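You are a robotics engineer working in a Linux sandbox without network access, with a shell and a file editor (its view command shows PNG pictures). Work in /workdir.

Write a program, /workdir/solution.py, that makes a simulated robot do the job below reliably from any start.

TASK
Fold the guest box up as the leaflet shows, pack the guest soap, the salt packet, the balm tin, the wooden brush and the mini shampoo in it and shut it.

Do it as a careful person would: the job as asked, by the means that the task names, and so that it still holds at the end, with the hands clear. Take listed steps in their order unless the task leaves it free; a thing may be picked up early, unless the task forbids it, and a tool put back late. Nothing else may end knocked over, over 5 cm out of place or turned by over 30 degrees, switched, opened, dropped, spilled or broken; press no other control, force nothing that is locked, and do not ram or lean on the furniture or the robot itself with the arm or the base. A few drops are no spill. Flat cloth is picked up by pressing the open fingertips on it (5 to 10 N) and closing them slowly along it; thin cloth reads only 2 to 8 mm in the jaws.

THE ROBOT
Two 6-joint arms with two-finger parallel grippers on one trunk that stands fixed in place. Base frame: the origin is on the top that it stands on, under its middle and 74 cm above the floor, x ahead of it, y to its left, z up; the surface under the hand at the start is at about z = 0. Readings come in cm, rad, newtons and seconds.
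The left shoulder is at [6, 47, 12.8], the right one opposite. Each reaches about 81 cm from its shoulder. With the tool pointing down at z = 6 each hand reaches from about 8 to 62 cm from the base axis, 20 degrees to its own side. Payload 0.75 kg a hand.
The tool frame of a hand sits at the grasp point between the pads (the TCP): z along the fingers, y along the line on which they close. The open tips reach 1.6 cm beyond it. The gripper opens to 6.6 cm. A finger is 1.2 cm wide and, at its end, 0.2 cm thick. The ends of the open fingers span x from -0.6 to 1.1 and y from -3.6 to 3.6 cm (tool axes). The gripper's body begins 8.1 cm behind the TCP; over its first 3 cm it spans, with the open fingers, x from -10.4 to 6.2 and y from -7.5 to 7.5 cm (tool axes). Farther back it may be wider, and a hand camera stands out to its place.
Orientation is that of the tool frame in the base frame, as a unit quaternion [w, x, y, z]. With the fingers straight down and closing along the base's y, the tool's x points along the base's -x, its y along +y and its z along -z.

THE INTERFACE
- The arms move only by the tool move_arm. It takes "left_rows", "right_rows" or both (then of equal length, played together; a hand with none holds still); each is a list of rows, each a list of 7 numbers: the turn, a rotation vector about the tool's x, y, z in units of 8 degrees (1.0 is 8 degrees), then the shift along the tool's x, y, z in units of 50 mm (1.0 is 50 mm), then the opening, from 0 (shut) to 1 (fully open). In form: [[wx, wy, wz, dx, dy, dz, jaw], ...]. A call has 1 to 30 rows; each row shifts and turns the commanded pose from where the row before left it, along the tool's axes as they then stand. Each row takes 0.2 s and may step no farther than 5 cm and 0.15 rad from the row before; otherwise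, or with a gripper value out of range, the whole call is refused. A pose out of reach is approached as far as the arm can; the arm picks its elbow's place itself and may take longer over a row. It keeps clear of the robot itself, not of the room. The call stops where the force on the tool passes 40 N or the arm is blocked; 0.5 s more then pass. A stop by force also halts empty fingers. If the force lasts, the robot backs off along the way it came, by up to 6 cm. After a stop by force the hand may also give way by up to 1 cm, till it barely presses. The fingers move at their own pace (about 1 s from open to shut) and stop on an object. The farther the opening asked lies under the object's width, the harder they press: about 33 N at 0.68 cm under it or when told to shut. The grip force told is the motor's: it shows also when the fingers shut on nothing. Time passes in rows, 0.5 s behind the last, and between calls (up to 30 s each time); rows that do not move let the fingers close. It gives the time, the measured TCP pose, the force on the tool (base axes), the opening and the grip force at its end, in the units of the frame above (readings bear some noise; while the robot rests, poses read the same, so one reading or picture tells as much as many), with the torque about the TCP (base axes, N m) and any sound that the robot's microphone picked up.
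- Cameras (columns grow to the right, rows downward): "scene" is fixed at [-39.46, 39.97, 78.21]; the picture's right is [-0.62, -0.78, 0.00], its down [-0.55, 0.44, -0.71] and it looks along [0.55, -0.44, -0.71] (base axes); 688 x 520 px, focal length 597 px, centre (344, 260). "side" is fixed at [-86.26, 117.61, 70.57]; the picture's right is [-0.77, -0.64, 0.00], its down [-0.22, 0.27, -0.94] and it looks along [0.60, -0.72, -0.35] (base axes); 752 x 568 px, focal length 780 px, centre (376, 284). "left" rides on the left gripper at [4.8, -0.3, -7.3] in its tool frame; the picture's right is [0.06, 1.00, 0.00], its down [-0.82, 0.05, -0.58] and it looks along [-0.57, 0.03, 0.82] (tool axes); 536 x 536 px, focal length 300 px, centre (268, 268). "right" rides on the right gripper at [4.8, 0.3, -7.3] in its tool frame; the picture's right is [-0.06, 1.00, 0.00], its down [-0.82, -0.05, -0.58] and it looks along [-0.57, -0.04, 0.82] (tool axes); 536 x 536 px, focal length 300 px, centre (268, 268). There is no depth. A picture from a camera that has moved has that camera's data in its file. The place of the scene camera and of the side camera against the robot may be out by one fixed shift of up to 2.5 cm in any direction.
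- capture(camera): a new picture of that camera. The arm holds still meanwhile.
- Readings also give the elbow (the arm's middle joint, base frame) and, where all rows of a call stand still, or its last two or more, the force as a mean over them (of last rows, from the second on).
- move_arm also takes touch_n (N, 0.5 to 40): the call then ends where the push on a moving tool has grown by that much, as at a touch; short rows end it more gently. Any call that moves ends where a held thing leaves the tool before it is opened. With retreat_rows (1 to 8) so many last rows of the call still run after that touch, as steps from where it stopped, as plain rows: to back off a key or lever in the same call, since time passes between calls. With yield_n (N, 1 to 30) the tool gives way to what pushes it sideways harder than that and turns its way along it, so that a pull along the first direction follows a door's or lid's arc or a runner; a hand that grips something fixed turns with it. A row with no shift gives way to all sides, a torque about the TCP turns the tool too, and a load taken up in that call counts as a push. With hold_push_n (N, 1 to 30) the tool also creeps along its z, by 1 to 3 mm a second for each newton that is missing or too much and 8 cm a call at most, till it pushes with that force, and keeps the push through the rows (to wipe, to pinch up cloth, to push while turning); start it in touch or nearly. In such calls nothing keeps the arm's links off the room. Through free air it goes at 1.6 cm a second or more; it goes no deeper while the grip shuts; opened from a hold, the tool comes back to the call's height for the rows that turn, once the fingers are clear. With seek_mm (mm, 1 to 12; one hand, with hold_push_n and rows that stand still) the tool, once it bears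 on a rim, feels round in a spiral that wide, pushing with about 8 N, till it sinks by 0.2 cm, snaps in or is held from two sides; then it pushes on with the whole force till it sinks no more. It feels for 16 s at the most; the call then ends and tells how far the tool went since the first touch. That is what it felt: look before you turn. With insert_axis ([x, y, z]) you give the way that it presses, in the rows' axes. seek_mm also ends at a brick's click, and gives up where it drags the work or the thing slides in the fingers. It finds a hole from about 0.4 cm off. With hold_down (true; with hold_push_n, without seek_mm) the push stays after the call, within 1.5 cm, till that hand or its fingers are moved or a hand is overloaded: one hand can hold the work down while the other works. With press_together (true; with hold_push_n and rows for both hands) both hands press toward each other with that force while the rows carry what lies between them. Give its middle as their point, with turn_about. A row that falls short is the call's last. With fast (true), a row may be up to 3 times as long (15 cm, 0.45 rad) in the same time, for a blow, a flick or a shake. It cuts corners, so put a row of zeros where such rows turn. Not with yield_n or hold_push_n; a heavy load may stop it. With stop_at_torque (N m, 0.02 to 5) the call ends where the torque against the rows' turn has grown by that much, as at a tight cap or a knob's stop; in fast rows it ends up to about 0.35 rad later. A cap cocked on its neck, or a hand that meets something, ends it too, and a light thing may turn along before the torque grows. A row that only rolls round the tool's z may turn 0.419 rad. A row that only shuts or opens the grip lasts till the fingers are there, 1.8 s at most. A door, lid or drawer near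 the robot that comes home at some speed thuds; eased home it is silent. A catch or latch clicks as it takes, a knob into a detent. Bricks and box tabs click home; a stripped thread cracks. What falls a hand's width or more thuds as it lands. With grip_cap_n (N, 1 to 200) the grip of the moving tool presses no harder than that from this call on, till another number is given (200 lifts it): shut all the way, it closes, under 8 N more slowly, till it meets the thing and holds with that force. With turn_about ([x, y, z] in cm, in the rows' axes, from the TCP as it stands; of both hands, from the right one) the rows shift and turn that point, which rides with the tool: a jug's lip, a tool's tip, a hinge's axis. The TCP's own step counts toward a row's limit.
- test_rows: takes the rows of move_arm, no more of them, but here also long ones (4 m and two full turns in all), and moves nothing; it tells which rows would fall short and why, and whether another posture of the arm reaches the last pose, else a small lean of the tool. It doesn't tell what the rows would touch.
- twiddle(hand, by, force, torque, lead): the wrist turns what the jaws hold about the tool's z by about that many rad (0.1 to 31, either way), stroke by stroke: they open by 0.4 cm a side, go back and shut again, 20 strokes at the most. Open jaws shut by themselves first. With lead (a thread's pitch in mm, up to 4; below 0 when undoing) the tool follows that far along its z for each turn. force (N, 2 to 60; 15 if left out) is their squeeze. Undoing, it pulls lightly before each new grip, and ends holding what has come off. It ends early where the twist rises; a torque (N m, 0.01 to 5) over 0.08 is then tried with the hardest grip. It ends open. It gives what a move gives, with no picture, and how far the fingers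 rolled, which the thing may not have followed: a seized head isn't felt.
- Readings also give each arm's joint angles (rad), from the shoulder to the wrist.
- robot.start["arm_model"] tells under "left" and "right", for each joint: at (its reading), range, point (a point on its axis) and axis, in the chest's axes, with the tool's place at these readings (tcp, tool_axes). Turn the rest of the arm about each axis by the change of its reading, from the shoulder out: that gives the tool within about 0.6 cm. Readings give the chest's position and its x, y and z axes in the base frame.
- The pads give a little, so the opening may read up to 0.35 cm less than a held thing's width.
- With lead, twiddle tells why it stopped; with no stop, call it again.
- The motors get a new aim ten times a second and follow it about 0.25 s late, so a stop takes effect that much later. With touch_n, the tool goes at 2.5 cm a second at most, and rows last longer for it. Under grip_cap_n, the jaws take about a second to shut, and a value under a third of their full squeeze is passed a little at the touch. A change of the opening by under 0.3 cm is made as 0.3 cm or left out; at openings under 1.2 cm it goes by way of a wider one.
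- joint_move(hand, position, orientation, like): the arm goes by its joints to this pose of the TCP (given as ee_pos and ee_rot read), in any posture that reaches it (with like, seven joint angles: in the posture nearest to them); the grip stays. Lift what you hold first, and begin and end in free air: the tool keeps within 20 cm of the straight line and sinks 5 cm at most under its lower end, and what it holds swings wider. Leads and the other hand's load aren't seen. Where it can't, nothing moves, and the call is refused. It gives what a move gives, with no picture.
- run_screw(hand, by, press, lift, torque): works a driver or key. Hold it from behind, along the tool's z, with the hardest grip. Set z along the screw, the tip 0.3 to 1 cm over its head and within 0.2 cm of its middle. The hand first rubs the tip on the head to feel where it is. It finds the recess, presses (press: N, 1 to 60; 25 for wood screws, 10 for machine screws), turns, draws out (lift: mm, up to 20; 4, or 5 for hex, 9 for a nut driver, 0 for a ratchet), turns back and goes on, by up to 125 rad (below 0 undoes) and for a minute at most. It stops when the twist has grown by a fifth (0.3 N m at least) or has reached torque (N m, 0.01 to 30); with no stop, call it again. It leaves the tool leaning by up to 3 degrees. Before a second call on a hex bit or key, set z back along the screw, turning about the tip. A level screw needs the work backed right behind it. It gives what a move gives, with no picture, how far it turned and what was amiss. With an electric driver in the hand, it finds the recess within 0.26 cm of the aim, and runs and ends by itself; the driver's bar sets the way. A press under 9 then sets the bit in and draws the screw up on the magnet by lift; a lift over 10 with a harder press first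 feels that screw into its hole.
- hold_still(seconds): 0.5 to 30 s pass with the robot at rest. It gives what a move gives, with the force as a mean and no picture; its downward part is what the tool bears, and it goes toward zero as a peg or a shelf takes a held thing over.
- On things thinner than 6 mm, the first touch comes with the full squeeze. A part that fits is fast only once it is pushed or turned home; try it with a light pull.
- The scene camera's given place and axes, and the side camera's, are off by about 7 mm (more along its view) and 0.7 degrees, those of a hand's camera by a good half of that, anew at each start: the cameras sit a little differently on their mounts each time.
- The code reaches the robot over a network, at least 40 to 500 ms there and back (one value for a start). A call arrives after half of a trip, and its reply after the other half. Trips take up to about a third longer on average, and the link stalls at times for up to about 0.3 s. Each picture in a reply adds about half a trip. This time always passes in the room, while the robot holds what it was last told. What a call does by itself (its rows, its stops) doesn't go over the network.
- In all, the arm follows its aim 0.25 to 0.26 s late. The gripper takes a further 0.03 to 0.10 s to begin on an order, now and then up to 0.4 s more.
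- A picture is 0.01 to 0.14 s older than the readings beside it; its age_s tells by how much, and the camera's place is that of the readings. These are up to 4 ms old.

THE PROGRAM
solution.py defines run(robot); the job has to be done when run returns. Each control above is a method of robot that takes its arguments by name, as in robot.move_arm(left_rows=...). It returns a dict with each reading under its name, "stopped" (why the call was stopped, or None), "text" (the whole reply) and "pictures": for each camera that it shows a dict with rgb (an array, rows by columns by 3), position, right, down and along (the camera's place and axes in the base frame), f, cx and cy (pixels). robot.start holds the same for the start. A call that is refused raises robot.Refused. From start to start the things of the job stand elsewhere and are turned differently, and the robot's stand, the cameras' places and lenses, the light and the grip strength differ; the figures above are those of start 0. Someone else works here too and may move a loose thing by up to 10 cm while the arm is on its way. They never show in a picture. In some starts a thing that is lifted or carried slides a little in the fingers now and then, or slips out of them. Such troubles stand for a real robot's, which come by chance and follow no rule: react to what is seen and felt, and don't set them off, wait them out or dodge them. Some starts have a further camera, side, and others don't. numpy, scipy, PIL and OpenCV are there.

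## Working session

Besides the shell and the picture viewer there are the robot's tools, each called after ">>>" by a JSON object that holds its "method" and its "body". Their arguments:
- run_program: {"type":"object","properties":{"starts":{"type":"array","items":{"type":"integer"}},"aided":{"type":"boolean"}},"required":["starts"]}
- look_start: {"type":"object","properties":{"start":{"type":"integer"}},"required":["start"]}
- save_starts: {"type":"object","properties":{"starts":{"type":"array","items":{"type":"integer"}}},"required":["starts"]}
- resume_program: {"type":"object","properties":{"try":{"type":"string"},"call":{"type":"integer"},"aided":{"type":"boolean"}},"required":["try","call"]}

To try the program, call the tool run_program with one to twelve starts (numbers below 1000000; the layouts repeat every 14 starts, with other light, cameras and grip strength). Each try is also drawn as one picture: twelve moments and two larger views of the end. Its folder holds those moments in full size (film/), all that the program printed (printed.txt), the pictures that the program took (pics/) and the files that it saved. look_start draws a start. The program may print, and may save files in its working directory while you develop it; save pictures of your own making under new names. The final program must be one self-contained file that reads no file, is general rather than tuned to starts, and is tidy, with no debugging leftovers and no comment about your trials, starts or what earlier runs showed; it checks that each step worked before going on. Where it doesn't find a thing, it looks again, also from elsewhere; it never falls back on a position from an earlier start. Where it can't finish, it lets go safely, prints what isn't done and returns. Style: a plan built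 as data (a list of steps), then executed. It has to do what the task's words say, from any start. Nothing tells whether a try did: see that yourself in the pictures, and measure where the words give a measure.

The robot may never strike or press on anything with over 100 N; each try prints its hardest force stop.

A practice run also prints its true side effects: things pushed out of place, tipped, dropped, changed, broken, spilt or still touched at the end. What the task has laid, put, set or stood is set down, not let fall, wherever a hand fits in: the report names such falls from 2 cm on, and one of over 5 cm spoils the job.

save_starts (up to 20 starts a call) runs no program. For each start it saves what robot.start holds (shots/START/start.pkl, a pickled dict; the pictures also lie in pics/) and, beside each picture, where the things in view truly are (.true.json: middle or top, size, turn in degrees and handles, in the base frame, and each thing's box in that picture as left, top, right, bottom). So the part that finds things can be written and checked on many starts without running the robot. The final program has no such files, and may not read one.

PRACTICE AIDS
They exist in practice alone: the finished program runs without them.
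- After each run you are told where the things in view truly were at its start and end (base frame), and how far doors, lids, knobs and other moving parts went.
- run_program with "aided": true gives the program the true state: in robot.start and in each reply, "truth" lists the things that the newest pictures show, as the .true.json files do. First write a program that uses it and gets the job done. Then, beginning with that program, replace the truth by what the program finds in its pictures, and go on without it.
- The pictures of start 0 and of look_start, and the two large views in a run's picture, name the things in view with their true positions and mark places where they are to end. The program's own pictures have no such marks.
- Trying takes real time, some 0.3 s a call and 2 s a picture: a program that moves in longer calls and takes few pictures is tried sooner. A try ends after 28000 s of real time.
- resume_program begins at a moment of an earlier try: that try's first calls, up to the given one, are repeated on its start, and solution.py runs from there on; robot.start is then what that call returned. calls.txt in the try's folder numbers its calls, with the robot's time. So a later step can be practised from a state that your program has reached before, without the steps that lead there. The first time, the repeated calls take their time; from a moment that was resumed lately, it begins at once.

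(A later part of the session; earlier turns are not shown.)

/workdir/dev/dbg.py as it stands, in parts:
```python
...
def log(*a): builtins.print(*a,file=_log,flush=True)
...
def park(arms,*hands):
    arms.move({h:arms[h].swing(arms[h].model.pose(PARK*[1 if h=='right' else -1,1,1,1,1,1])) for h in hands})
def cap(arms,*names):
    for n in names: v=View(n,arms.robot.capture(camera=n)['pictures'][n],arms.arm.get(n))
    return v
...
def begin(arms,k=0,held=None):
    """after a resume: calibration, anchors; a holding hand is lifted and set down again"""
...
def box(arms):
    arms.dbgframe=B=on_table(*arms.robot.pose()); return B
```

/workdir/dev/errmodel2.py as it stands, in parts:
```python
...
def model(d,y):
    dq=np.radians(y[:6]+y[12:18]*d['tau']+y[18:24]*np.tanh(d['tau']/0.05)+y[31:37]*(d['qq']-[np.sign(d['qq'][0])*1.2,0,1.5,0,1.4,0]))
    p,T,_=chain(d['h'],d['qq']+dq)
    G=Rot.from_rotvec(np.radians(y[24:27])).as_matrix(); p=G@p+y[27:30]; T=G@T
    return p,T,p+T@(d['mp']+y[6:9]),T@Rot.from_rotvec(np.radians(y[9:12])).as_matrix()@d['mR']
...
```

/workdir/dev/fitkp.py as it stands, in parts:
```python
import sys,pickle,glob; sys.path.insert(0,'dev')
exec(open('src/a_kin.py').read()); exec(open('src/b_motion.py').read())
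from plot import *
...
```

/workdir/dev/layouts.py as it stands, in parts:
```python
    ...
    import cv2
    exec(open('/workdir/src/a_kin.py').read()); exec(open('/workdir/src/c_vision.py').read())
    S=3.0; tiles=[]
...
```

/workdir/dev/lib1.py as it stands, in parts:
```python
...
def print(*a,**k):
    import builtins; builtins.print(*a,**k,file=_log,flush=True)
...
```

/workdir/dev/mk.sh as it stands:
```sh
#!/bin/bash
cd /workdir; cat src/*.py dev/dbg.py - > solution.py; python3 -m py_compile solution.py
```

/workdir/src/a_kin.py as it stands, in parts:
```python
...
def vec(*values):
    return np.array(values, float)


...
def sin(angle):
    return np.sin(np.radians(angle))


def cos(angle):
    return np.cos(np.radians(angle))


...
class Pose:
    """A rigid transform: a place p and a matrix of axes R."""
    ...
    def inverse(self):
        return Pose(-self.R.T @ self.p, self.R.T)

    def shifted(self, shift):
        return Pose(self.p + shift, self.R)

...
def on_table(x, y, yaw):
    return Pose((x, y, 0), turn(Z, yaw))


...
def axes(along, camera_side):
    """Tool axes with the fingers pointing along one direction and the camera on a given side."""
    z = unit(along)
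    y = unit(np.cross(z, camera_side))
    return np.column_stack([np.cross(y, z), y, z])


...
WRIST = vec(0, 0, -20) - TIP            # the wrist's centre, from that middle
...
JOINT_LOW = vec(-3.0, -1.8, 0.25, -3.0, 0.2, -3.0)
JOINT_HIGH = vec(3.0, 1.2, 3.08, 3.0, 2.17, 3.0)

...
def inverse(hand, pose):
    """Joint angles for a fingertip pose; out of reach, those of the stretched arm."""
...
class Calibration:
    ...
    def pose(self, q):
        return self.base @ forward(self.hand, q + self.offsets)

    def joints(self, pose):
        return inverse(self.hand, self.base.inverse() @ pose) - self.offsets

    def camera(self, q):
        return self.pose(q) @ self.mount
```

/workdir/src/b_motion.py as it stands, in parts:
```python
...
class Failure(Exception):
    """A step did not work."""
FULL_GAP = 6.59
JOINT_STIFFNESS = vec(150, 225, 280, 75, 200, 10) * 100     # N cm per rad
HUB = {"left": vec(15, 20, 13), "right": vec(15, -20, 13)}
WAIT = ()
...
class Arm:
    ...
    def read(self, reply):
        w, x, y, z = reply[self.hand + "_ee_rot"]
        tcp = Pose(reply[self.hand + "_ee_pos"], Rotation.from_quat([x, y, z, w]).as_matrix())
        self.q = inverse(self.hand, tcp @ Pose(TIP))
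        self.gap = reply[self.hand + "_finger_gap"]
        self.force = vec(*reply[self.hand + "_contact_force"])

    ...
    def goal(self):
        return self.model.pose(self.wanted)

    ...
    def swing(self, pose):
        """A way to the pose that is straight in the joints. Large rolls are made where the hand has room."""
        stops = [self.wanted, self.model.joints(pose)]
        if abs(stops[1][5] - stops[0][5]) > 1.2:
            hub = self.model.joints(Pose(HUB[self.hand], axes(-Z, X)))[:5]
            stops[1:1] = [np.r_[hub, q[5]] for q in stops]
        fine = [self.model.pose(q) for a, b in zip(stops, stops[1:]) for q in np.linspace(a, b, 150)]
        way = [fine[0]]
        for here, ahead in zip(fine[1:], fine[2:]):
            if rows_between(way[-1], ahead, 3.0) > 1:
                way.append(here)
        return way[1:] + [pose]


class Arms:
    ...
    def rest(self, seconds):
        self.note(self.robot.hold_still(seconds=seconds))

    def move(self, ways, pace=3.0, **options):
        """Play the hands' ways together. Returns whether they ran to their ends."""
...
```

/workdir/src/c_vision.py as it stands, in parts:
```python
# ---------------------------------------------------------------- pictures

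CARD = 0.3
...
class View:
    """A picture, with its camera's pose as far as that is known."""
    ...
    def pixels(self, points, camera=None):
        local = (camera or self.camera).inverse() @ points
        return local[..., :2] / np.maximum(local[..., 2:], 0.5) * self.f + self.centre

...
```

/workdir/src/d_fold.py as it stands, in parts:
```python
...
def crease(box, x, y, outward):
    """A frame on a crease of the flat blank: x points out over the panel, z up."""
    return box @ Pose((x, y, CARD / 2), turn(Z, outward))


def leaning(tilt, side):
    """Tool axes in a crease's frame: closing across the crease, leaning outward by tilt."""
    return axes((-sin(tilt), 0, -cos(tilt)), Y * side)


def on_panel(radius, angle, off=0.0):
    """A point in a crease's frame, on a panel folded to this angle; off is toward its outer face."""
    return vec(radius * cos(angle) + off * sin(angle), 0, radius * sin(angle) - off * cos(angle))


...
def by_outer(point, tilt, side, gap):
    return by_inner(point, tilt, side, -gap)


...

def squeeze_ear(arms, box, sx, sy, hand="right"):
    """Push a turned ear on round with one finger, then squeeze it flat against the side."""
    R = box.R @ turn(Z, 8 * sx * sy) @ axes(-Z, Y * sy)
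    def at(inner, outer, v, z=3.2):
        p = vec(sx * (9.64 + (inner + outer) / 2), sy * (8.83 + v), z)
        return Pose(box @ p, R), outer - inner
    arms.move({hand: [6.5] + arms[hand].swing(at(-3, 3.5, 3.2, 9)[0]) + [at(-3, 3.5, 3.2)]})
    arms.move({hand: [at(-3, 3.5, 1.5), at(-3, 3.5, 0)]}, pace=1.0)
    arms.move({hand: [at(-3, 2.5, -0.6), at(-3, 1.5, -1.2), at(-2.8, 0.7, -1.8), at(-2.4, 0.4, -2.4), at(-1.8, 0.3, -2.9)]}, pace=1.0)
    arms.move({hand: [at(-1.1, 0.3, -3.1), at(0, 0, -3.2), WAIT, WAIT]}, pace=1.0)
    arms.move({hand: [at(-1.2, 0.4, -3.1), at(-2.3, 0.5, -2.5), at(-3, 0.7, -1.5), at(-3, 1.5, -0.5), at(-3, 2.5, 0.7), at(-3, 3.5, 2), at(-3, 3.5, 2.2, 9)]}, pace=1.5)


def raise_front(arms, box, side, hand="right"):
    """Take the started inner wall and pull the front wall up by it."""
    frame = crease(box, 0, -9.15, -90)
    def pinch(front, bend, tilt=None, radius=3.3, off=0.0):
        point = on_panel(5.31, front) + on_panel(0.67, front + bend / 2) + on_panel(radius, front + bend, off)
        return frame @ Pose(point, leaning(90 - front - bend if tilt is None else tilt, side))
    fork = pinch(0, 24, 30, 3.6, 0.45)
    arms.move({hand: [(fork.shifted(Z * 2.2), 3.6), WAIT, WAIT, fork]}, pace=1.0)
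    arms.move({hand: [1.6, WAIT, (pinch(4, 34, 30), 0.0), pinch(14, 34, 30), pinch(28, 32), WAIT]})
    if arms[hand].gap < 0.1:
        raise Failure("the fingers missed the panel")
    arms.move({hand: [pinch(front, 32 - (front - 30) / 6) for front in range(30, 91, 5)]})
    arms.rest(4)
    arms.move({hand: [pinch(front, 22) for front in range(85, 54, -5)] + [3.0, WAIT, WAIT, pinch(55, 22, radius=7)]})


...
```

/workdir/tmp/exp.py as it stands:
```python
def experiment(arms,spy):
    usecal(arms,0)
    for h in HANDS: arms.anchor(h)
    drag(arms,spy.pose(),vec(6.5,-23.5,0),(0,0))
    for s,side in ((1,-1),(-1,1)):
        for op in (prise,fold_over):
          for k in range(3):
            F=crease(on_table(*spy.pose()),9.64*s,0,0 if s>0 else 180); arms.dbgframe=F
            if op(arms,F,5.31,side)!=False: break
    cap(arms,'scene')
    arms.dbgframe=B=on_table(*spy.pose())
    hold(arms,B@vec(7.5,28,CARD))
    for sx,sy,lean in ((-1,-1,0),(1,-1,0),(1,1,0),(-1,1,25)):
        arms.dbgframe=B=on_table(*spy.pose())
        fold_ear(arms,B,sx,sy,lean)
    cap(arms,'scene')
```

View /workdir/runs/057_start0/c013_scene.png

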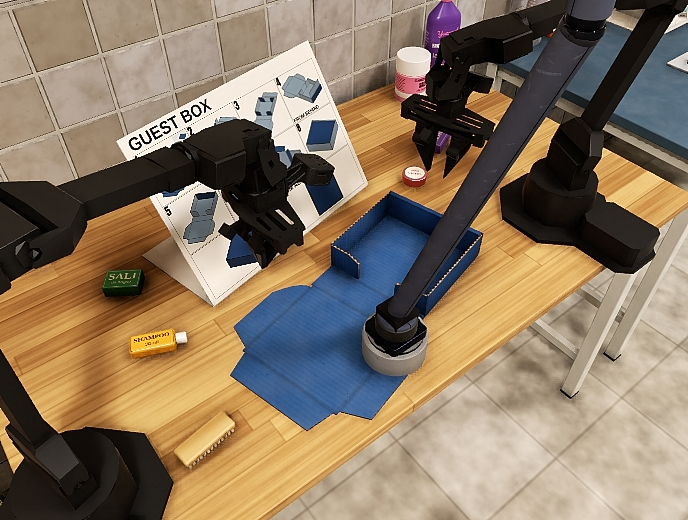

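View /workdir/tmp/a.png

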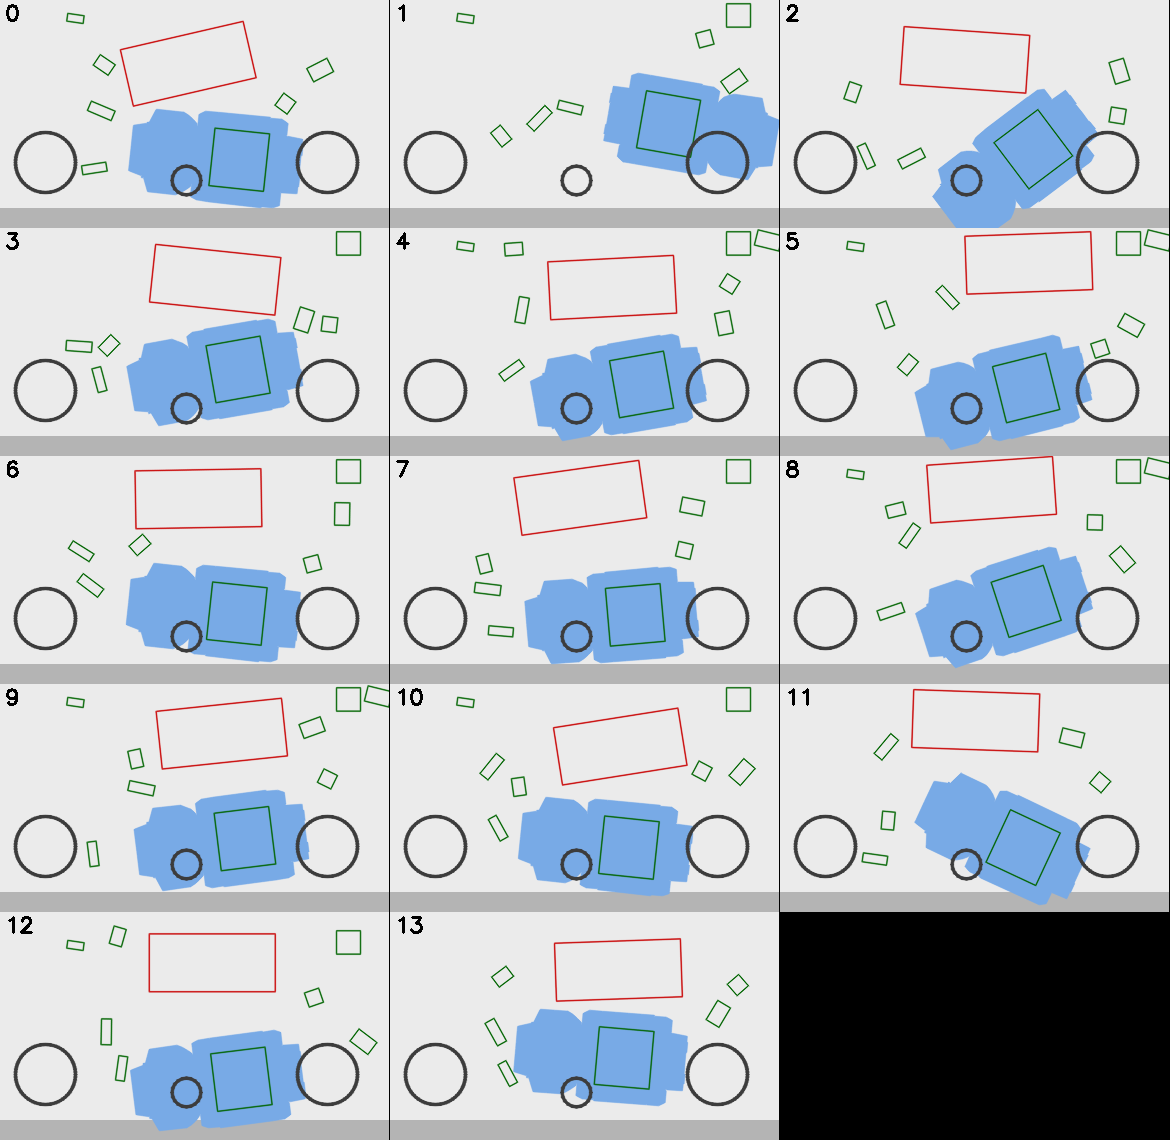

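```bash
cd /workdir && cat > tmp/e.py <<'EOF'
import pickle,cv2,numpy as np
exec(open('src/a_kin.py').read()); exec(open('src/c_vision.py').read())
S=3.0; tiles=[]
xs=np.arange(62,-26,-1/S); ys=np.arange(60,-70,-1/S)
P=np.stack([*np.meshgrid(xs,ys,indexing='ij'),np.zeros((len(xs),len(ys)))],-1)
for k in range(14):
    st=pickle.load(open(f'shots/{k}/start.pkl','rb')); v=View('scene',st['pictures']['scene'])
    uv=v.pixels(P).astype(np.float32)-0.5
    im=cv2.remap(v.rgb,uv[...,0],uv[...,1],cv2.INTER_LINEAR)[...,::-1].copy()
    for x in (-20,-10,0): im[int((62-x)*S),::4]=(0,0,255)
    cv2.putText(im,str(k),(5,20),0,0.7,(0,255,0),2); tiles.append(im)
    print(k,v.camera.p.round(0),list(st['pictures']),v.rgb.shape,round(v.f))
tiles+=[tiles[0]*0]
cv2.imwrite('tmp/a.png',np.vstack([np.hstack(tiles[i:i+3]) for i in range(0,15,3)]))
EOF
python3 tmp/e.py
```

```text
0 [-39.  40.  78.] ['scene', 'right', 'left', 'side'] (520, 688, 3) 597
1 [-34.  45.  86.] ['scene', 'right', 'left', 'side'] (520, 688, 3) 623
2 [-9. 49. 94.] ['scene', 'right', 'left', 'side'] (520, 688, 3) 495
3 [-27.  59.  70.] ['scene', 'right', 'left', 'side'] (520, 688, 3) 584
4 [-21. -56.  90.] ['scene', 'right', 'left', 'side'] (520, 688, 3) 538
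5 [-69.  76.  93.] ['scene', 'right', 'left', 'side'] (520, 688, 3) 714
6 [-17. -58.  94.] ['scene', 'right', 'left', 'side'] (520, 688, 3) 614
7 [-29.  46.  79.] ['scene', 'right', 'left', 'side'] (520, 688, 3) 565
8 [-16.  48.  97.] ['scene', 'right', 'left', 'side'] (520, 688, 3) 598
9 [-42.  60. 118.] ['scene', 'right', 'left', 'side'] (520, 688, 3) 714
10 [-51.  42.  85.] ['scene', 'right', 'left', 'side'] (520, 688, 3) 714
11 [-52. -91.  87.] ['scene', 'right', 'left', 'side'] (520, 688, 3) 714
12 [-26.  43.  94.] ['scene', 'right', 'left', 'side'] (520, 688, 3) 638
13 [-43. -72.  63.] ['scene', 'right', 'left', 'side'] (520, 688, 3) 573
```

View /workdir/tmp/a.png

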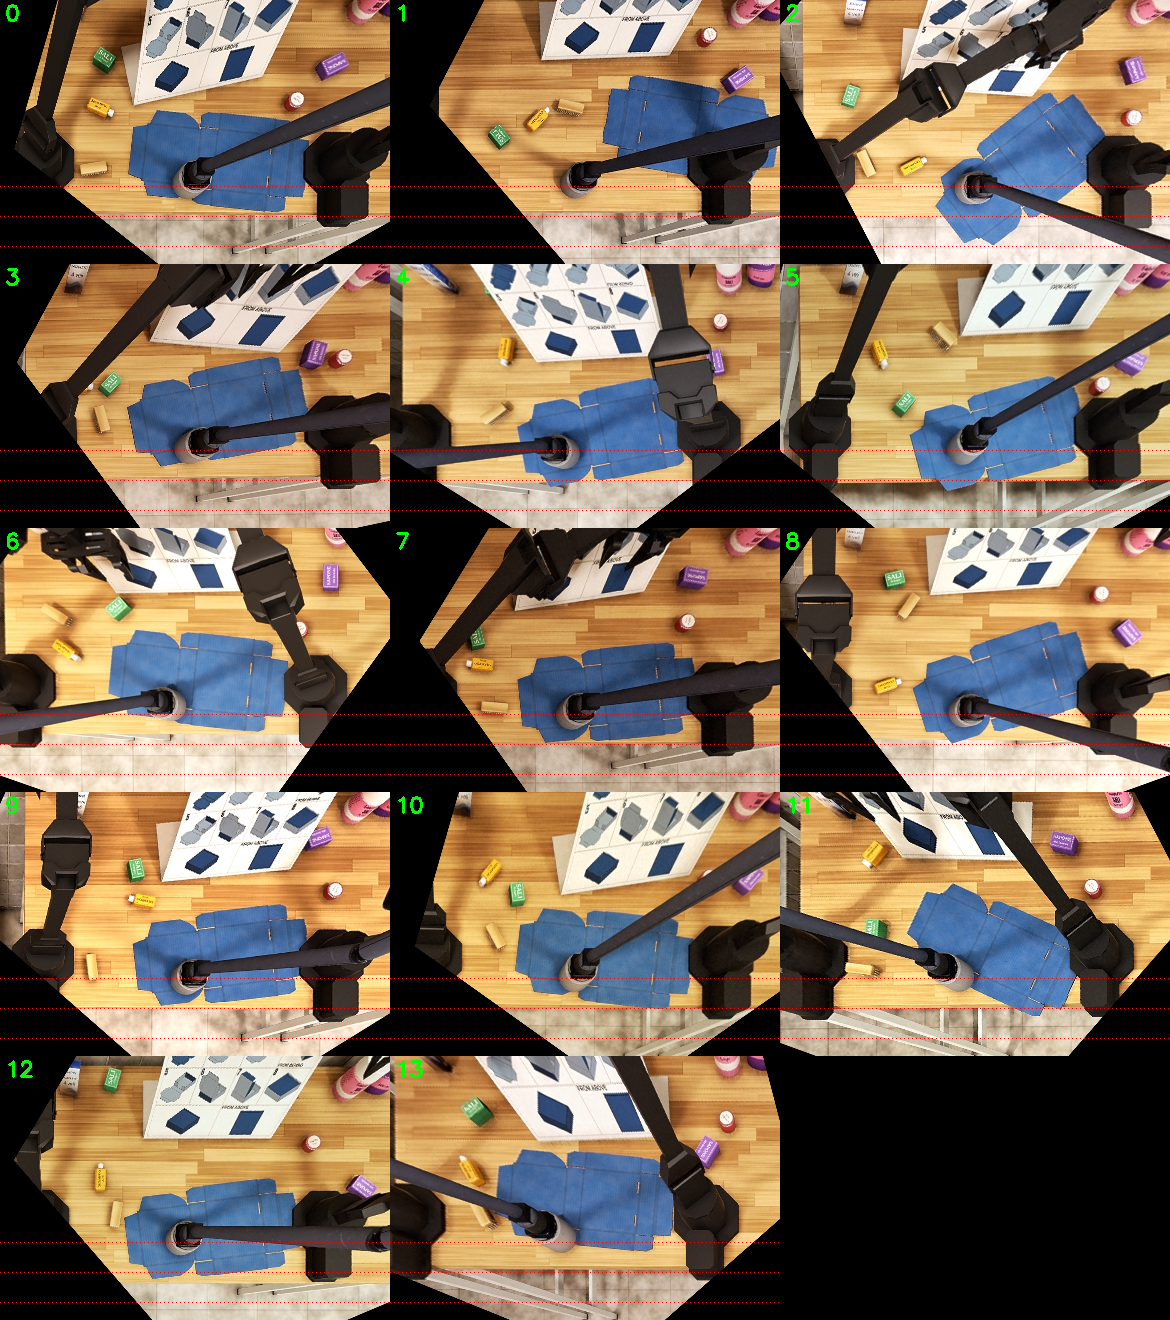

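```bash
cd /workdir && cat > dev/env.py <<'EOF'
import glob,pickle,sys,json
for _f in sorted(glob.glob('/workdir/src/*.py')): exec(open(_f).read())
np.set_printoptions(precision=2,suppress=True,linewidth=220)
EOF
cat > tmp/e.py <<'EOF'
exec(open('dev/env.py').read())
B=on_table(5,-23.5,90)
for name,F in (('RW',crease(B,9.2,26,0)),('LW',crease(B,-9.2,26,180)),('flap',crease(B,0,31.77,90))):
    for side in (1,-1):
        print(name,side)
        for tilt in (90,65,50,25,0,-25,-56):
            p=F@Pose(on_panel(2.6,90-tilt) if tilt!=50 else (1,0,-1.5),leaning(tilt,side))
            q=inverse('right',p); print('   ',tilt,q,(p@WRIST).round(0),'ok' if np.all(q>JOINT_LOW)&np.all(q<JOINT_HIGH) else 'XX')
EOF
python3 tmp/e.py
```

```text
RW 1
    90 [2.01 1.57 0.2  1.17 2.66 2.7 ] [-21.  10.   0.] XX
    65 [2.02 1.41 0.2  0.72 2.49 2.38] [-21.   8.  10.] XX
    50 [2.06 1.03 0.9  0.4  1.99 2.07] [-21.   3.  13.] ok
    25 [2.13 0.64 1.31 0.22 1.56 2.08] [-21.  -4.  22.] ok
    0 [2.25 0.35 1.72 0.   1.06 2.25] [-21. -14.  24.] ok
    -25 [ 2.44  0.2   2.06 -0.55  0.67  2.84] [-21. -25.  22.] ok
    -56 [ 2.7   0.3   2.32 -1.61  0.85 -2.21] [-21. -34.  14.] ok
RW -1
    90 [ 2.02  1.57  0.2   1.18  2.65 -0.43] [-21.  10.   0.] XX
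    65 [ 2.03  1.41  0.2   0.73  2.49 -0.75] [-21.   8.  10.] XX
    50 [ 2.07  1.05  0.87  0.41  2.   -1.05] [-21.   3.  13.] ok
    25 [ 2.14  0.65  1.29  0.23  1.57 -1.05] [-21.  -4.  22.] ok
    0 [ 2.27  0.37  1.7   0.    1.07 -0.87] [-21. -14.  24.] ok
    -25 [ 2.45  0.21  2.04 -0.55  0.68 -0.29] [-21. -25.  22.] ok
    -56 [ 2.71  0.31  2.3  -1.59  0.85  0.91] [-21. -34.  14.] ok
LW 1
    90 [-2.79  0.78  2.24 -1.23  1.61  1.45] [-21. -57.   0.] ok
    65 [-2.87  0.4   2.36 -1.16  1.27  1.18] [-21. -55.  10.] ok
    50 [-3.02  0.31  2.39 -1.13  1.    1.04] [-21. -50.  13.] XX
    25 [ 2.99  0.    2.33 -0.6   0.83  0.27] [-21. -43.  22.] ok
    0 [ 2.66  0.04  2.19  0.    0.92 -0.48] [-21. -33.  24.] ok
    -25 [ 2.41  0.24  1.99  0.34  1.23 -0.9 ] [-21. -22.  22.] ok
    -56 [ 2.24  0.6   1.72  0.55  1.66 -1.1 ] [-21. -13.  14.] ok
LW -1
    90 [-2.79  0.78  2.26 -1.22  1.61 -1.67] [-21. -57.   0.] ok
    65 [-2.86  0.39  2.38 -1.15  1.26 -1.94] [-21. -55.  10.] ok
    50 [-3.02  0.29  2.42 -1.14  0.99 -2.09] [-21. -50.  13.] XX
    25 [ 2.99 -0.02  2.36 -0.6   0.83 -2.87] [-21. -43.  22.] ok
    0 [2.65 0.02 2.21 0.   0.91 2.65] [-21. -33.  24.] ok
    -25 [2.4  0.23 2.01 0.34 1.23 2.23] [-21. -22.  22.] ok
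    -56 [2.23 0.59 1.74 0.54 1.66 2.03] [-21. -13.  14.] ok
flap 1
    90 [ 2.75  1.58  0.2  -1.12  2.7   0.49] [-51. -23.   0.] XX
    65 [ 2.73  1.25  0.53 -0.55  2.38  0.97] [-49. -23.  10.] XX
    50 [ 2.7   0.98  1.01 -0.36  1.96  1.13] [-44. -23.  13.] ok
    25 [ 2.64  0.6   1.39 -0.21  1.54  1.11] [-37. -23.  22.] ok
    0 [2.51 0.31 1.8  0.   1.04 0.94] [-27. -23.  24.] ok
    -25 [2.33 0.14 2.14 0.55 0.62 0.34] [-17. -23.  22.] ok
    -56 [ 2.06  0.25  2.41  1.69  0.83 -0.99] [ -7. -23.  14.] ok
flap -1
    90 [ 2.76  1.58  0.2  -1.11  2.71 -2.64] [-51. -24.   0.] XX
    65 [ 2.74  1.22  0.58 -0.53  2.36 -2.14] [-49. -24.  10.] XX
    50 [ 2.71  0.97  1.03 -0.35  1.95 -1.99] [-44. -24.  13.] ok
    25 [ 2.65  0.59  1.41 -0.2   1.53 -2.02] [-37. -24.  22.] ok
    0 [ 2.53  0.29  1.82  0.    1.03 -2.19] [-27. -24.  24.] ok
    -25 [ 2.34  0.13  2.16  0.55  0.61 -2.79] [-17. -24.  22.] ok
    -56 [2.07 0.24 2.44 1.72 0.82 2.13] [ -7. -24.  14.] ok
```

```bash
cd /workdir && python3 - <<'EOF'
s=open('src/d_fold.py').read()
a=s.index('def squeeze_ear'); b=s.index('def raise_front')
s=s[:a]+s[b:]
a=s.index('def tow')
s=s[:a]+'''BY_SIDE = crease(Pose(), 9.64, 3, 0) @ Pose(on_panel(3.3, 86), leaning(4, -1))
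BY_FRONT = crease(Pose(), 0, -8.82, -90) @ Pose(on_panel(2.8, 90), leaning(0, -1))


def tow(arms, grip, *places, hand="right"):
    """Slide the box along by one of its walls."""
    back = Pose((0, 0, -6))
    way = [on_table(*place) @ grip for a, b in zip(places, places[1:]) for place in np.linspace(a, b, 12)]
    arms.move({hand: [4.0] + arms[hand].swing(way[0] @ back) + [way[0], 0.0, WAIT, WAIT, WAIT]})
    arms.move({hand: way + [WAIT, 4.0, WAIT, WAIT, way[-1] @ back]}, pace=1.5)


def carry(arms, hand, thing, goal, width, tilt):
    """thing and goal: poses with x along the thing's length."""
    arm = arms[hand]
    grip = Pose((0, 0, 0.55), axes(-Z * cos(tilt) - X * sin(tilt), X))
    pick = min((thing @ on_table(0, 0, a) @ grip for a in (0, 180)), key=lambda p: abs(arm.model.joints(p)[5]))
    place = (goal @ grip).shifted(CARD * Z)
    arms.move({hand: [FULL_GAP] + arm.swing(pick.shifted(10 * Z)) + [pick.shifted(2 * Z), pick]})
    arms.move({hand: [0.0, WAIT, WAIT, pick.shifted(2 * Z), pick.shifted(10 * Z)]})
    arms.move({hand: arm.swing(place.shifted(10 * Z)) + [place.shifted(2 * Z), place.shifted(0.5 * Z), place.shifted(-0.2 * Z), WAIT]})
    arms.move({hand: [width + 0.7, WAIT, place.shifted(Z), place.shifted(10 * Z)]})
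'''
open('src/d_fold.py','w').write(s)
EOF
dev/mk.sh <<'EOF'
def experiment(arms,spy):
    begin(arms,0); cap(arms,'side')
    tow(arms,BY_FRONT,spy.pose(),vec(13,-17,30),vec(13,-17,75),vec(12.5,-15,90))
    cap(arms,'scene')
    for h,n,w,g,tilt in (('right','guest soap',5,(-4.6,4.2,180),0),('right','balm tin',5,(-4.8,-3.2,180),0),
        ('left','mini shampoo',3.4,(3.9,5.8,0),15),('left','wooden brush',3,(3.9,1,0),15),('left','salt packet',4.2,(4.2,-4.2,0),15)):
        t=spy.T[n]; log(n,t['centre'],t['yaw'])
        if n=='mini shampoo': park(arms,'right')
        carry(arms,h,on_table(*t['centre'][:2],t['yaw']),box(arms)@on_table(*g),w,tilt)
    park(arms,'left')
    cap(arms,'scene')
EOF
```

```text
(no output)
```

>>> {"method": "resume_program", "body": {"try": "057_start0", "call": 181, "aided": true}}

```text
start 0: the program ran to its end; ended at 603 s after 25 calls; force stops 0; side effects: none; picture: runs/058_start0/film.png
truly, at the start (base frame, cm): guest box middle [6.9, -17.6, 0.2], turned -6.0 degrees; guest soap middle [36.8, -44.6, 1.1], turned 117.0 degrees; guest box inside top [6.9, -17.5, 0.3], turned -6.0 degrees; salt packet middle [38.5, 27.4, 1.1], turned -124.0 degrees; balm tin middle [25.6, -33.0, 1.0], turned 54.0 degrees; wooden brush middle [4.0, 30.7, 1.1], turned 99.0 degrees; mini shampoo middle [23.2, 28.4, 1.1], turned -113.0 degrees; guest box leaflet middle [38.9, -0.6, 13.3], turned -77.0 degrees; guest box right lid wing middle [20.5, 4.6, 0.2], turned to 0.0 degrees (shut 90.0, open 0.0); guest box right side middle [19.2, -18.9, 0.2], turned to 0.0 degrees (shut 90.0, open 0.0); guest box right front ear middle [18.0, -30.6, 0.2], turned to -0.0 degrees (shut 90.0, open 0.0); guest box right back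 ear middle [20.3, -7.2, 0.2], turned to 0.0 degrees (shut 90.0, open 0.0); guest box lid flap middle [10.3, 16.2, 0.2], turned to 0.0 degrees (shut 90.0, open 0.0); guest box lid middle [9.2, 5.4, 0.2], turned to 0.0 degrees (shut 90.0, open 0.0); pocket tissue pack middle [54.0, 37.0, 5.3], turned -98.0 degrees; guest box front wall middle [5.7, -29.4, 0.2], turned to -0.0 degrees (shut 90.0, open 0.0)
truly, at the end (base frame, cm): guest box middle [12.6, -15.0, 0.2], turned 89.0 degrees; guest soap middle [8.5, -19.4, 1.4], turned -91.0 degrees; guest box inside top [12.4, -15.0, 0.3], turned 89.0 degrees; salt packet middle [38.5, 27.4, 1.1], turned -124.0 degrees; balm tin middle [15.8, -20.1, 1.3], turned 90.0 degrees; wooden brush middle [4.0, 30.7, 1.1], turned 99.0 degrees; mini shampoo middle [6.9, -11.0, 1.4], turned -91.0 degrees; guest box right back ear middle [3.0, -8.0, 2.8], turned to 72.6 degrees (shut 90.0, open 0.0); guest box right side middle [12.7, -5.3, 2.8], turned to 89.4 degrees (shut 90.0, open 0.0); guest box back wall middle [0.8, -14.8, 0.2], turned to 0.1 degrees (shut 90.0, open 0.0); guest box left back ear middle [3.3, -21.6, 2.8], turned to 82.5 degrees (shut 90.0, open 0.0); guest box right lid wing middle [-10.8, -3.4, 0.2], turned to 0.2 degrees (shut 90.0, open 0.0); guest box wall top middle [21.4, -15.1, 5.5], turned to 90.0 degrees (shut 90.0, open 0.0); guest box inner wall middle [21.1, -15.1, 2.8], turned to 89.2 degrees (shut 90.0, open 0.0); guest box front wall middle [21.8, -15.1, 2.8], turned to 89.5 degrees (shut 90.0, open 0.0); guest box lid middle [-10.5, -14.7, 0.2], turned to -0.1 degrees (shut 90.0, open 0.0)
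truly, parts that move: guest box right lid wing turns from 90 (shut) to 0 (open) degrees: 0 at the start, 0 to 0.2 on the way, 0.2 at the end; guest box right side turns from 90 (shut) to 0 (open) degrees: 0 at the start, 0 to 89.5 on the way, 89.4 at the end; guest box right front ear turns from 90 (shut) to 0 (open) degrees: -0 at the start, -0 to -0 on the way, -0 at the end; guest box right back ear turns from 90 (shut) to 0 (open) degrees: 0 at the start, 0 to 89.1 on the way, 72.6 at the end; guest box lid flap turns from 90 (shut) to 0 (open) degrees: 0 at the start, 0 to 0 on the way, 0 at the end; guest box lid turns from 90 (shut) to 0 (open) degrees: 0 at the start, -0.3 to 0 on the way, -0.1 at the end; guest box front wall turns from 90 (shut) to 0 (open) degrees: -0 at the start, -0 to 90.5 on the way, 89.5 at the end; guest box wall top turns from 90 (shut) to 0 (open) degrees: 76.2 at the start, 76.2 to 91.4 on the way, 90 at the end
```

```bash
/workdir/dev/lg | sed -E 's/ (FW|IW|WT)=(8[6-9]|9[0-3])//g'
```

```text
runs/058_start0/
#3 cap scene | 13.4 -14.5 14
#4 cap side | 13.4 -14.5 14
#5 536s r at 15.6 -23.1 2.6 err 0.0 -0.1 -0.4 F -2 -1 7 gap 0.84 33 | 13.4 -14.5 14
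#7 547s r at 21.3 -15.0 8.9 err -0.0 0.0 -0.0 F 1 0 -2 gap 4.05 0 | 12.6 -15.0 89
#8 cap scene | 12.6 -15.0 89
guest soap [36.8, -44.6, 1.1] 117.0
#10 556s r at -29.3 -24.5 0.4 err 0.1 0.0 -0.1 F -0 -0 1 gap 6.59 0 | 12.6 -15.0 89
#11 559s r at -29.3 -24.5 10.3 err 0.1 0.1 -0.2 F 0 0 -3 gap 4.9 33 | 12.6 -15.0 89
#13 567s r at -4.4 4.1 1.6 err 0.2 -0.1 0.9 F -9 -0 29 gap 4.9 33 | 12.6 -15.0 89
#14 569s r at -4.6 4.3 10.9 err 0.0 0.1 0.1 F 0 1 -3 gap 5.72 0 | 12.6 -15.0 89 LBE=82
balm tin [29.7, -31.8, 1.0] 41.0
#15 573s r at -16.6 -17.4 0.5 err 0.0 -0.1 -0.0 F 1 -0 2 gap 6.59 0 | 12.6 -15.0 89 LBE=82
#16 575s r at -16.7 -17.4 10.4 err -0.0 -0.1 -0.2 F 1 -0 -2 gap 4.86 33 | 12.6 -15.0 89 LBE=82
#17 579s r at -4.8 -3.2 0.7 err 0.0 0.0 0.0 F 1 1 3 gap 4.86 33 | 12.6 -15.0 89 LBE=82
#18 581s r at -4.7 -3.1 10.8 err 0.1 0.1 -0.0 F 0 -0 -1 gap 5.76 0 | 12.6 -15.0 89 LBE=82
mini shampoo [23.2, 28.4, 1.1] -113.0
#19 584s r at -16.3 -4.6 36.6 err 0.0 -0.0 -0.1 F 0 -1 -2 gap 5.76 0 | 12.6 -15.0 89
#20 587s l at 43.4 -10.3 0.7 err -0.0 -0.1 0.1 F -1 0 2 gap 6.59 0 | 12.6 -15.0 89 LBE=82
#21 590s l at 43.5 -10.1 10.4 err 0.0 0.0 -0.2 F 0 -1 -2 gap 3.29 33 | 12.6 -15.0 89 LBE=82
#23 598s l at 3.9 5.9 0.7 err 0.0 0.1 0.0 F 3 -0 6 gap 3.29 33 | 12.6 -15.0 89 LBE=82 RBE=72
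#24 601s l at 3.9 5.9 10.8 err 0.0 0.1 -0.1 F 0 -1 -1 gap 4.08 0 | 12.6 -15.0 89 LBE=82 RBE=73
wooden brush [4.0, 30.7, 1.1] 99.0
   !! ["left hand out of reach, approached as far as the arm can: row 4 (row 4: the arm would meet the robot's body; short by 0.6 cm and 0.0 rad)"]
#25 603s l at 10.3 8.4 15.4 err 0.0 0.0 0.0 F -5 -0 2 gap 6.59 0 | 12.6 -15.0 89 LBE=82 RBE=73
FAIL stopped
```

```bash
cd /workdir && cat >> src/d_fold.py <<'EOF'


def fold_free(arms, frame, width, side, upto=146, dwell=6, hand="right", tilt=45):
    """Fold a panel that overhangs the table."""
    bite = 1.9
    def pinch(angle):
        return frame @ Pose(on_panel(width - bite, angle), leaning(90 - angle, side))
    def fork(angle, play=0.0):
        wedge = 90 - tilt - angle
        gap = (bite * sin(wedge) + CARD) / cos(wedge)
        point = on_panel(width, angle, CARD / 2) - bite * vec(sin(tilt), 0, cos(tilt))
        return frame @ by_outer(point, tilt, side, gap), gap + play
    first, gap = fork(0, 2.0)
    arms.move({hand: [gap] + arms[hand].swing((first @ Pose(-4 * Z)).shifted(8 * Z)) + [first @ Pose(-4 * Z), first]})
    arms.move({hand: [fork(0, 1.0)] + [fork(angle) for angle in range(0, 91 - tilt, 9)] + [0.0, WAIT, WAIT]})
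    if arms[hand].gap < 0.1:
        raise Failure("the fingers missed the panel")
    arms.move({hand: [pinch(angle) for angle in np.linspace(90 - tilt, upto, 20)]})
    arms.rest(dwell)
    arms.move({hand: [pinch(angle) for angle in np.linspace(upto, 0.6 * upto, 12)] + [3.0, WAIT, WAIT, pinch(0.6 * upto).shifted(8 * Z)]})
EOF
sed -i 's/s\/ (L|R)(B|F)?(E|S)=/s\/ ((L|R)(B|F)?(E|S)|FW|IW|WT)=/' dev/lg
dev/mk.sh <<'EOF'
def experiment(arms,spy):
    begin(arms,0)
    R=arms['left'].goal.R
    arms.move({'left':[Pose((15,-8,14),R),Pose((15,15,16),R)]}); park(arms,'left')
    cap(arms,'scene')
    fold_free(arms,crease(box(arms),-9.2,27,180),4.48,1)
    cap(arms,'scene')
    fold_free(arms,crease(box(arms),-4,31.77,90),4.43,1)
    cap(arms,'scene')
    tow(arms,BY_FRONT,spy.pose(),vec(11,-23,90))
    cap(arms,'scene')
    fold_free(arms,crease(box(arms),9.2,27,0),4.48,-1)
    cap(arms,'scene')
EOF
```

```text
(no output)
```

>>> {"method": "resume_program", "body": {"try": "058_start0", "call": 205, "aided": true}}

```text
start 0: the program ran to its end; ended at 609 s after 6 calls; force stops 0; side effects: none; picture: runs/059_start0/film.png
truly, at the start (base frame, cm): guest box middle [6.9, -17.6, 0.2], turned -6.0 degrees; guest soap middle [36.8, -44.6, 1.1], turned 117.0 degrees; guest box inside top [6.9, -17.5, 0.3], turned -6.0 degrees; salt packet middle [38.5, 27.4, 1.1], turned -124.0 degrees; balm tin middle [25.6, -33.0, 1.0], turned 54.0 degrees; wooden brush middle [4.0, 30.7, 1.1], turned 99.0 degrees; mini shampoo middle [23.2, 28.4, 1.1], turned -113.0 degrees; guest box leaflet middle [38.9, -0.6, 13.3], turned -77.0 degrees; guest box right lid wing middle [20.5, 4.6, 0.2], turned to 0.0 degrees (shut 90.0, open 0.0); guest box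 right side middle [19.2, -18.9, 0.2], turned to 0.0 degrees (shut 90.0, open 0.0); guest box right front ear middle [18.0, -30.6, 0.2], turned to -0.0 degrees (shut 90.0, open 0.0); guest box right back ear middle [20.3, -7.2, 0.2], turned to 0.0 degrees (shut 90.0, open 0.0); guest box lid flap middle [10.3, 16.2, 0.2], turned to 0.0 degrees (shut 90.0, open 0.0); guest box lid middle [9.2, 5.4, 0.2], turned to 0.0 degrees (shut 90.0, open 0.0); pocket tissue pack middle [54.0, 37.0, 5.3], turned -98.0 degrees; guest box front wall middle [5.7, -29.4, 0.2], turned to -0.0 degrees (shut 90.0, open 0.0)
truly, at the end (base frame, cm): guest box middle [12.6, -15.0, 0.2], turned 89.0 degrees; guest soap middle [8.4, -19.5, 1.4], turned -91.0 degrees; guest box inside top [12.4, -15.0, 0.3], turned 89.0 degrees; salt packet middle [38.5, 27.4, 1.1], turned -124.0 degrees; balm tin middle [15.8, -20.1, 1.3], turned 90.0 degrees; wooden brush middle [4.0, 30.7, 1.1], turned 99.0 degrees; mini shampoo middle [6.9, -10.9, 1.4], turned -90.0 degrees; guest box left side middle [12.5, -24.7, 2.8], turned to 89.8 degrees (shut 90.0, open 0.0); guest box wall top middle [21.4, -15.1, 5.5], turned to 90.0 degrees (shut 90.0, open 0.0); guest box inner wall middle [21.1, -15.1, 2.8], turned to 89.2 degrees (shut 90.0, open 0.0); guest box front wall middle [21.8, -15.1, 2.8], turned to 89.5 degrees (shut 90.0, open 0.0); guest box left back ear middle [3.3, -21.7, 2.8], turned to 81.3 degrees (shut 90.0, open 0.0); guest box right side middle [12.7, -5.3, 2.8], turned to 89.4 degrees (shut 90.0, open 0.0)
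truly, parts that move: guest box right lid wing turns from 90 (shut) to 0 (open) degrees: 0 at the start, 0 to 0.2 on the way, 0.2 at the end; guest box right side turns from 90 (shut) to 0 (open) degrees: 0 at the start, 0 to 89.5 on the way, 89.4 at the end; guest box right front ear turns from 90 (shut) to 0 (open) degrees: -0 at the start, -0 to -0 on the way, -0 at the end; guest box right back ear turns from 90 (shut) to 0 (open) degrees: 0 at the start, 0 to 89.1 on the way, 72.6 at the end; guest box lid flap turns from 90 (shut) to 0 (open) degrees: 0 at the start, 0 to 0 on the way, 0 at the end; guest box lid turns from 90 (shut) to 0 (open) degrees: 0 at the start, -0.1 to 0 on the way, -0.1 at the end; guest box front wall turns from 90 (shut) to 0 (open) degrees: -0 at the start, -0 to 89.6 on the way, 89.5 at the end; guest box wall top turns from 90 (shut) to 0 (open) degrees: 91.4 at the start, 90 to 91.4 on the way, 90 at the end
```

```bash
/workdir/dev/lg
```

```text
runs/059_start0/
#3 cap scene | 12.6 -15.0 89 LBE=81 RBE=73
#4 606s l at 14.9 14.8 15.8 err -0.1 -0.2 -0.2 F 1 -4 0 gap 4.08 0 | 12.6 -15.0 89 RBE=73
#5 609s l at 18.0 32.6 36.7 err -0.0 -0.0 0.1 F 0 -2 -2 gap 4.08 0 | 12.6 -15.0 89 LBE=81
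#6 cap scene | 12.6 -15.0 89 LBE=81
FAIL the right hand cannot reach [-14.1 -28.5  10.6] [ 3.   -0.3   2.48 -1.01  1.07  0.35]
```

```bash
cd /workdir && python3 -c "
import pickle
s=pickle.load(open('shots/0/start.pkl','rb'))
m=s['arm_model']['right']; print([j['range'] for j in m['joints']] if 'joints' in m else m)"
sed -i 's/^JOINT_HIGH = vec(3.0,/JOINT_HIGH = vec(3.1,/' src/a_kin.py
sed -i 's/arms\[hand\].swing((first @ Pose(-4 \* Z)).shifted(8 \* Z)) + \[first @ Pose(-4 \* Z), first\]/arms[hand].swing((first @ Pose(-2 * Z)).shifted(10 * Z)) + [first @ Pose(-2 * Z), first]/' src/d_fold.py
sed -n '/^def experiment/,$p' solution.py > tmp/exp.py; dev/mk.sh < tmp/exp.py
```

```text
{'at': [0.85696, -0.01606, 0.0, 1.34792, -0.00175, 1.82108, 0.85521], 'range': [[-3.05433, 3.05433], [-1.81514, 1.22173], [0.0, 0.0], [0.03491, 3.10669], [-3.05433, 3.05433], [-1.8326, 2.19911], [-3.05433, 3.05433]], 'point': [[6.0, -47.0, -4.8], [6.0, -47.0, 0.0], [6.0, -47.0, 0.0], [9.58, -42.87, 30.1], [22.3, -28.18, 34.83], [28.67, -20.84, 37.2], [28.6, -20.94, 26.73]], 'axis': [[0.0, 0.0, 1.0], [-0.7558, 0.6548, 0.0], [0.0, 0.0, 0.0], [-0.7558, 0.6548, 0.0], [0.6362, 0.7343, 0.2368], [-0.7555, 0.6551, -0.0017], [-0.006, -0.0095, -0.9999]], 'slides': [False, False, False, False, False, False, False], 'tcp': [28.55, -21.03, 17.23], 'tool_axes': [[-1.0, -0.0004, 0.0052], [-0.0005, 1.0, -0.0095], [-0.0052, -0.0095, -0.9999]]}
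```

>>> {"method": "resume_program", "body": {"try": "058_start0", "call": 205, "aided": true}}

```text
start 0: the program ran to its end; ended at 645 s after 14 calls; force stops 0; side effects: none; picture: runs/060_start0/film.png
truly, at the start (base frame, cm): guest box middle [6.9, -17.6, 0.2], turned -6.0 degrees; guest soap middle [36.8, -44.6, 1.1], turned 117.0 degrees; guest box inside top [6.9, -17.5, 0.3], turned -6.0 degrees; salt packet middle [38.5, 27.4, 1.1], turned -124.0 degrees; balm tin middle [25.6, -33.0, 1.0], turned 54.0 degrees; wooden brush middle [4.0, 30.7, 1.1], turned 99.0 degrees; mini shampoo middle [23.2, 28.4, 1.1], turned -113.0 degrees; guest box leaflet middle [38.9, -0.6, 13.3], turned -77.0 degrees; guest box right lid wing middle [20.5, 4.6, 0.2], turned to 0.0 degrees (shut 90.0, open 0.0); guest box right side middle [19.2, -18.9, 0.2], turned to 0.0 degrees (shut 90.0, open 0.0); guest box right front ear middle [18.0, -30.6, 0.2], turned to -0.0 degrees (shut 90.0, open 0.0); guest box right back ear middle [20.3, -7.2, 0.2], turned to 0.0 degrees (shut 90.0, open 0.0); guest box lid flap middle [10.3, 16.2, 0.2], turned to 0.0 degrees (shut 90.0, open 0.0); guest box lid middle [9.2, 5.4, 0.2], turned to 0.0 degrees (shut 90.0, open 0.0); pocket tissue pack middle [54.0, 37.0, 5.3], turned -98.0 degrees; guest box front wall middle [5.7, -29.4, 0.2], turned to -0.0 degrees (shut 90.0, open 0.0)
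truly, at the end (base frame, cm): guest box middle [13.1, -14.9, 0.2], turned 90.0 degrees; guest soap middle [8.9, -19.5, 1.4], turned -90.0 degrees; guest box inside top [12.9, -14.9, 0.3], turned 90.0 degrees; salt packet middle [38.5, 27.4, 1.1], turned -124.0 degrees; balm tin middle [16.2, -20.0, 1.3], turned 90.0 degrees; wooden brush middle [4.0, 30.7, 1.1], turned 99.0 degrees; mini shampoo middle [7.4, -10.9, 1.4], turned -90.0 degrees; guest box right back ear middle [3.4, -8.0, 2.8], turned to 72.9 degrees (shut 90.0, open 0.0); guest box back wall middle [1.2, -14.9, 0.2], turned to 0.9 degrees (shut 90.0, open 0.0); guest box left back ear middle [3.8, -21.6, 2.8], turned to 81.3 degrees (shut 90.0, open 0.0); guest box lid middle [-10.1, -14.8, 0.1], turned to -1.5 degrees (shut 90.0, open 0.0); guest box left lid wing middle [-10.5, -24.2, 2.2], turned to 85.4 degrees (shut 90.0, open 0.0); guest box right lid wing middle [-10.4, -3.5, 0.2], turned to 0.5 degrees (shut 90.0, open 0.0); guest box right side middle [13.1, -5.2, 2.8], turned to 89.4 degrees (shut 90.0, open 0.0); guest box left side middle [13.0, -24.6, 2.8], turned to 89.8 degrees (shut 90.0, open 0.0); guest box lid flap middle [-20.9, -14.8, 0.0], turned to 0.0 degrees (shut 90.0, open 0.0)
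truly, parts that move: guest box right lid wing turns from 90 (shut) to 0 (open) degrees: 0 at the start, 0 to 0.5 on the way, 0.5 at the end; guest box right side turns from 90 (shut) to 0 (open) degrees: 0 at the start, 0 to 89.4 on the way, 89.4 at the end; guest box right front ear turns from 90 (shut) to 0 (open) degrees: -0 at the start, -0 to -0 on the way, -0 at the end; guest box right back ear turns from 90 (shut) to 0 (open) degrees: 0 at the start, 0 to 72.9 on the way, 72.9 at the end; guest box lid flap turns from 90 (shut) to 0 (open) degrees: 0 at the start, 0 to 0 on the way, 0 at the end; guest box lid turns from 90 (shut) to 0 (open) degrees: 0 at the start, -1.5 to 0 on the way, -1.5 at the end; guest box front wall turns from 90 (shut) to 0 (open) degrees: -0 at the start, -0 to 89.5 on the way, 89.5 at the end; guest box back wall turns from 90 (shut) to 0 (open) degrees: 0.1 at the start, 0.1 to 0.9 on the way, 0.9 at the end
```

```bash
/workdir/dev/lg
```

```text
runs/060_start0/
#3 cap scene | 12.6 -15.0 89 LBE=81 RBE=73
#4 606s l at 14.9 14.8 15.8 err -0.1 -0.2 -0.2 F 1 -4 0 gap 4.08 0 | 12.6 -15.0 89 RBE=73
#5 609s l at 18.0 32.5 36.7 err -0.0 -0.1 0.1 F -1 -0 -2 gap 4.08 0 | 12.6 -15.0 89 LBE=81
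#6 cap scene | 12.6 -15.0 89 LBE=81
#7 616s r at -11.6 27.2 -0.5 err -0.1 0.2 -0.0 F -1 -2 1 gap 4.35 0 | 12.6 -15.0 89 LBE=81 RBE=73
#8 619s r at -11.0 27.2 2.0 err -0.0 0.2 0.0 F 0 -1 -2 gap 0.21 32 | 12.8 -15.0 89 LBE=81 LLW=42 RBE=73
#9 624s r at -6.9 27.1 1.6 err 0.1 0.1 -0.0 F -2 0 2 gap 0.19 33 | 12.9 -14.9 90 LBE=81 LLW=144 RBE=73
#11 635s r at -9.4 27.0 10.7 err -0.1 -0.0 -0.0 F -0 0 -2 gap 2.98 0 | 13.1 -14.9 90 BW=1 LBE=81 LLW=85 L=-2 RBE=73
#12 cap scene | 13.1 -14.9 90 BW=1 LBE=81 LLW=85 L=-2 RBE=73
   !! ["right hand out of reach, approached as far as the arm can: row 5 (row 5: the arm would meet the robot's body; short by 1.0 cm and 0.035 rad)"]
#14 645s r at 1.6 14.2 13.0 err 0.0 0.0 0.0 F -3 -2 -2 gap 4.28 0 | 13.1 -14.9 90 BW=1 LBE=81 LLW=85 L=-2 RBE=73
FAIL stopped
```

```bash
cd /workdir && python3 - <<'EOF'
s=open('src/b_motion.py').read()
s=s.replace('''            hub = self.model.joints(Pose(HUB[self.hand], axes(-Z, X)))[:5]
            stops[1:1] = [np.r_[hub, q[5]] for q in stops]''','''            hub = self.model.joints(Pose(HUB[self.hand], axes(-Z, X)))[1:5]
            stops[1:1] = [np.r_[q[0], hub, q[5]] for q in stops]''').replace('vec(15, 20, 13), "right": vec(15, -20, 13)','vec(15, 20, 16), "right": vec(15, -20, 16)')
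open('src/b_motion.py','w').write(s)
EOF
sed -i 's/^JOINT_HIGH = vec(3.1,/JOINT_HIGH = vec(3.04,/' src/a_kin.py
dev/mk.sh <<'EOF'
def experiment(arms,spy):
    begin(arms,0)
    fold_free(arms,crease(box(arms),-4,31.77,90),4.43,1)
    cap(arms,'scene')
    tow(arms,BY_FRONT,spy.pose(),vec(11,-23,90))
    cap(arms,'scene')
    fold_free(arms,crease(box(arms),9.2,27,0),4.48,-1)
    cap(arms,'scene')
EOF
```

```text
(no output)
```

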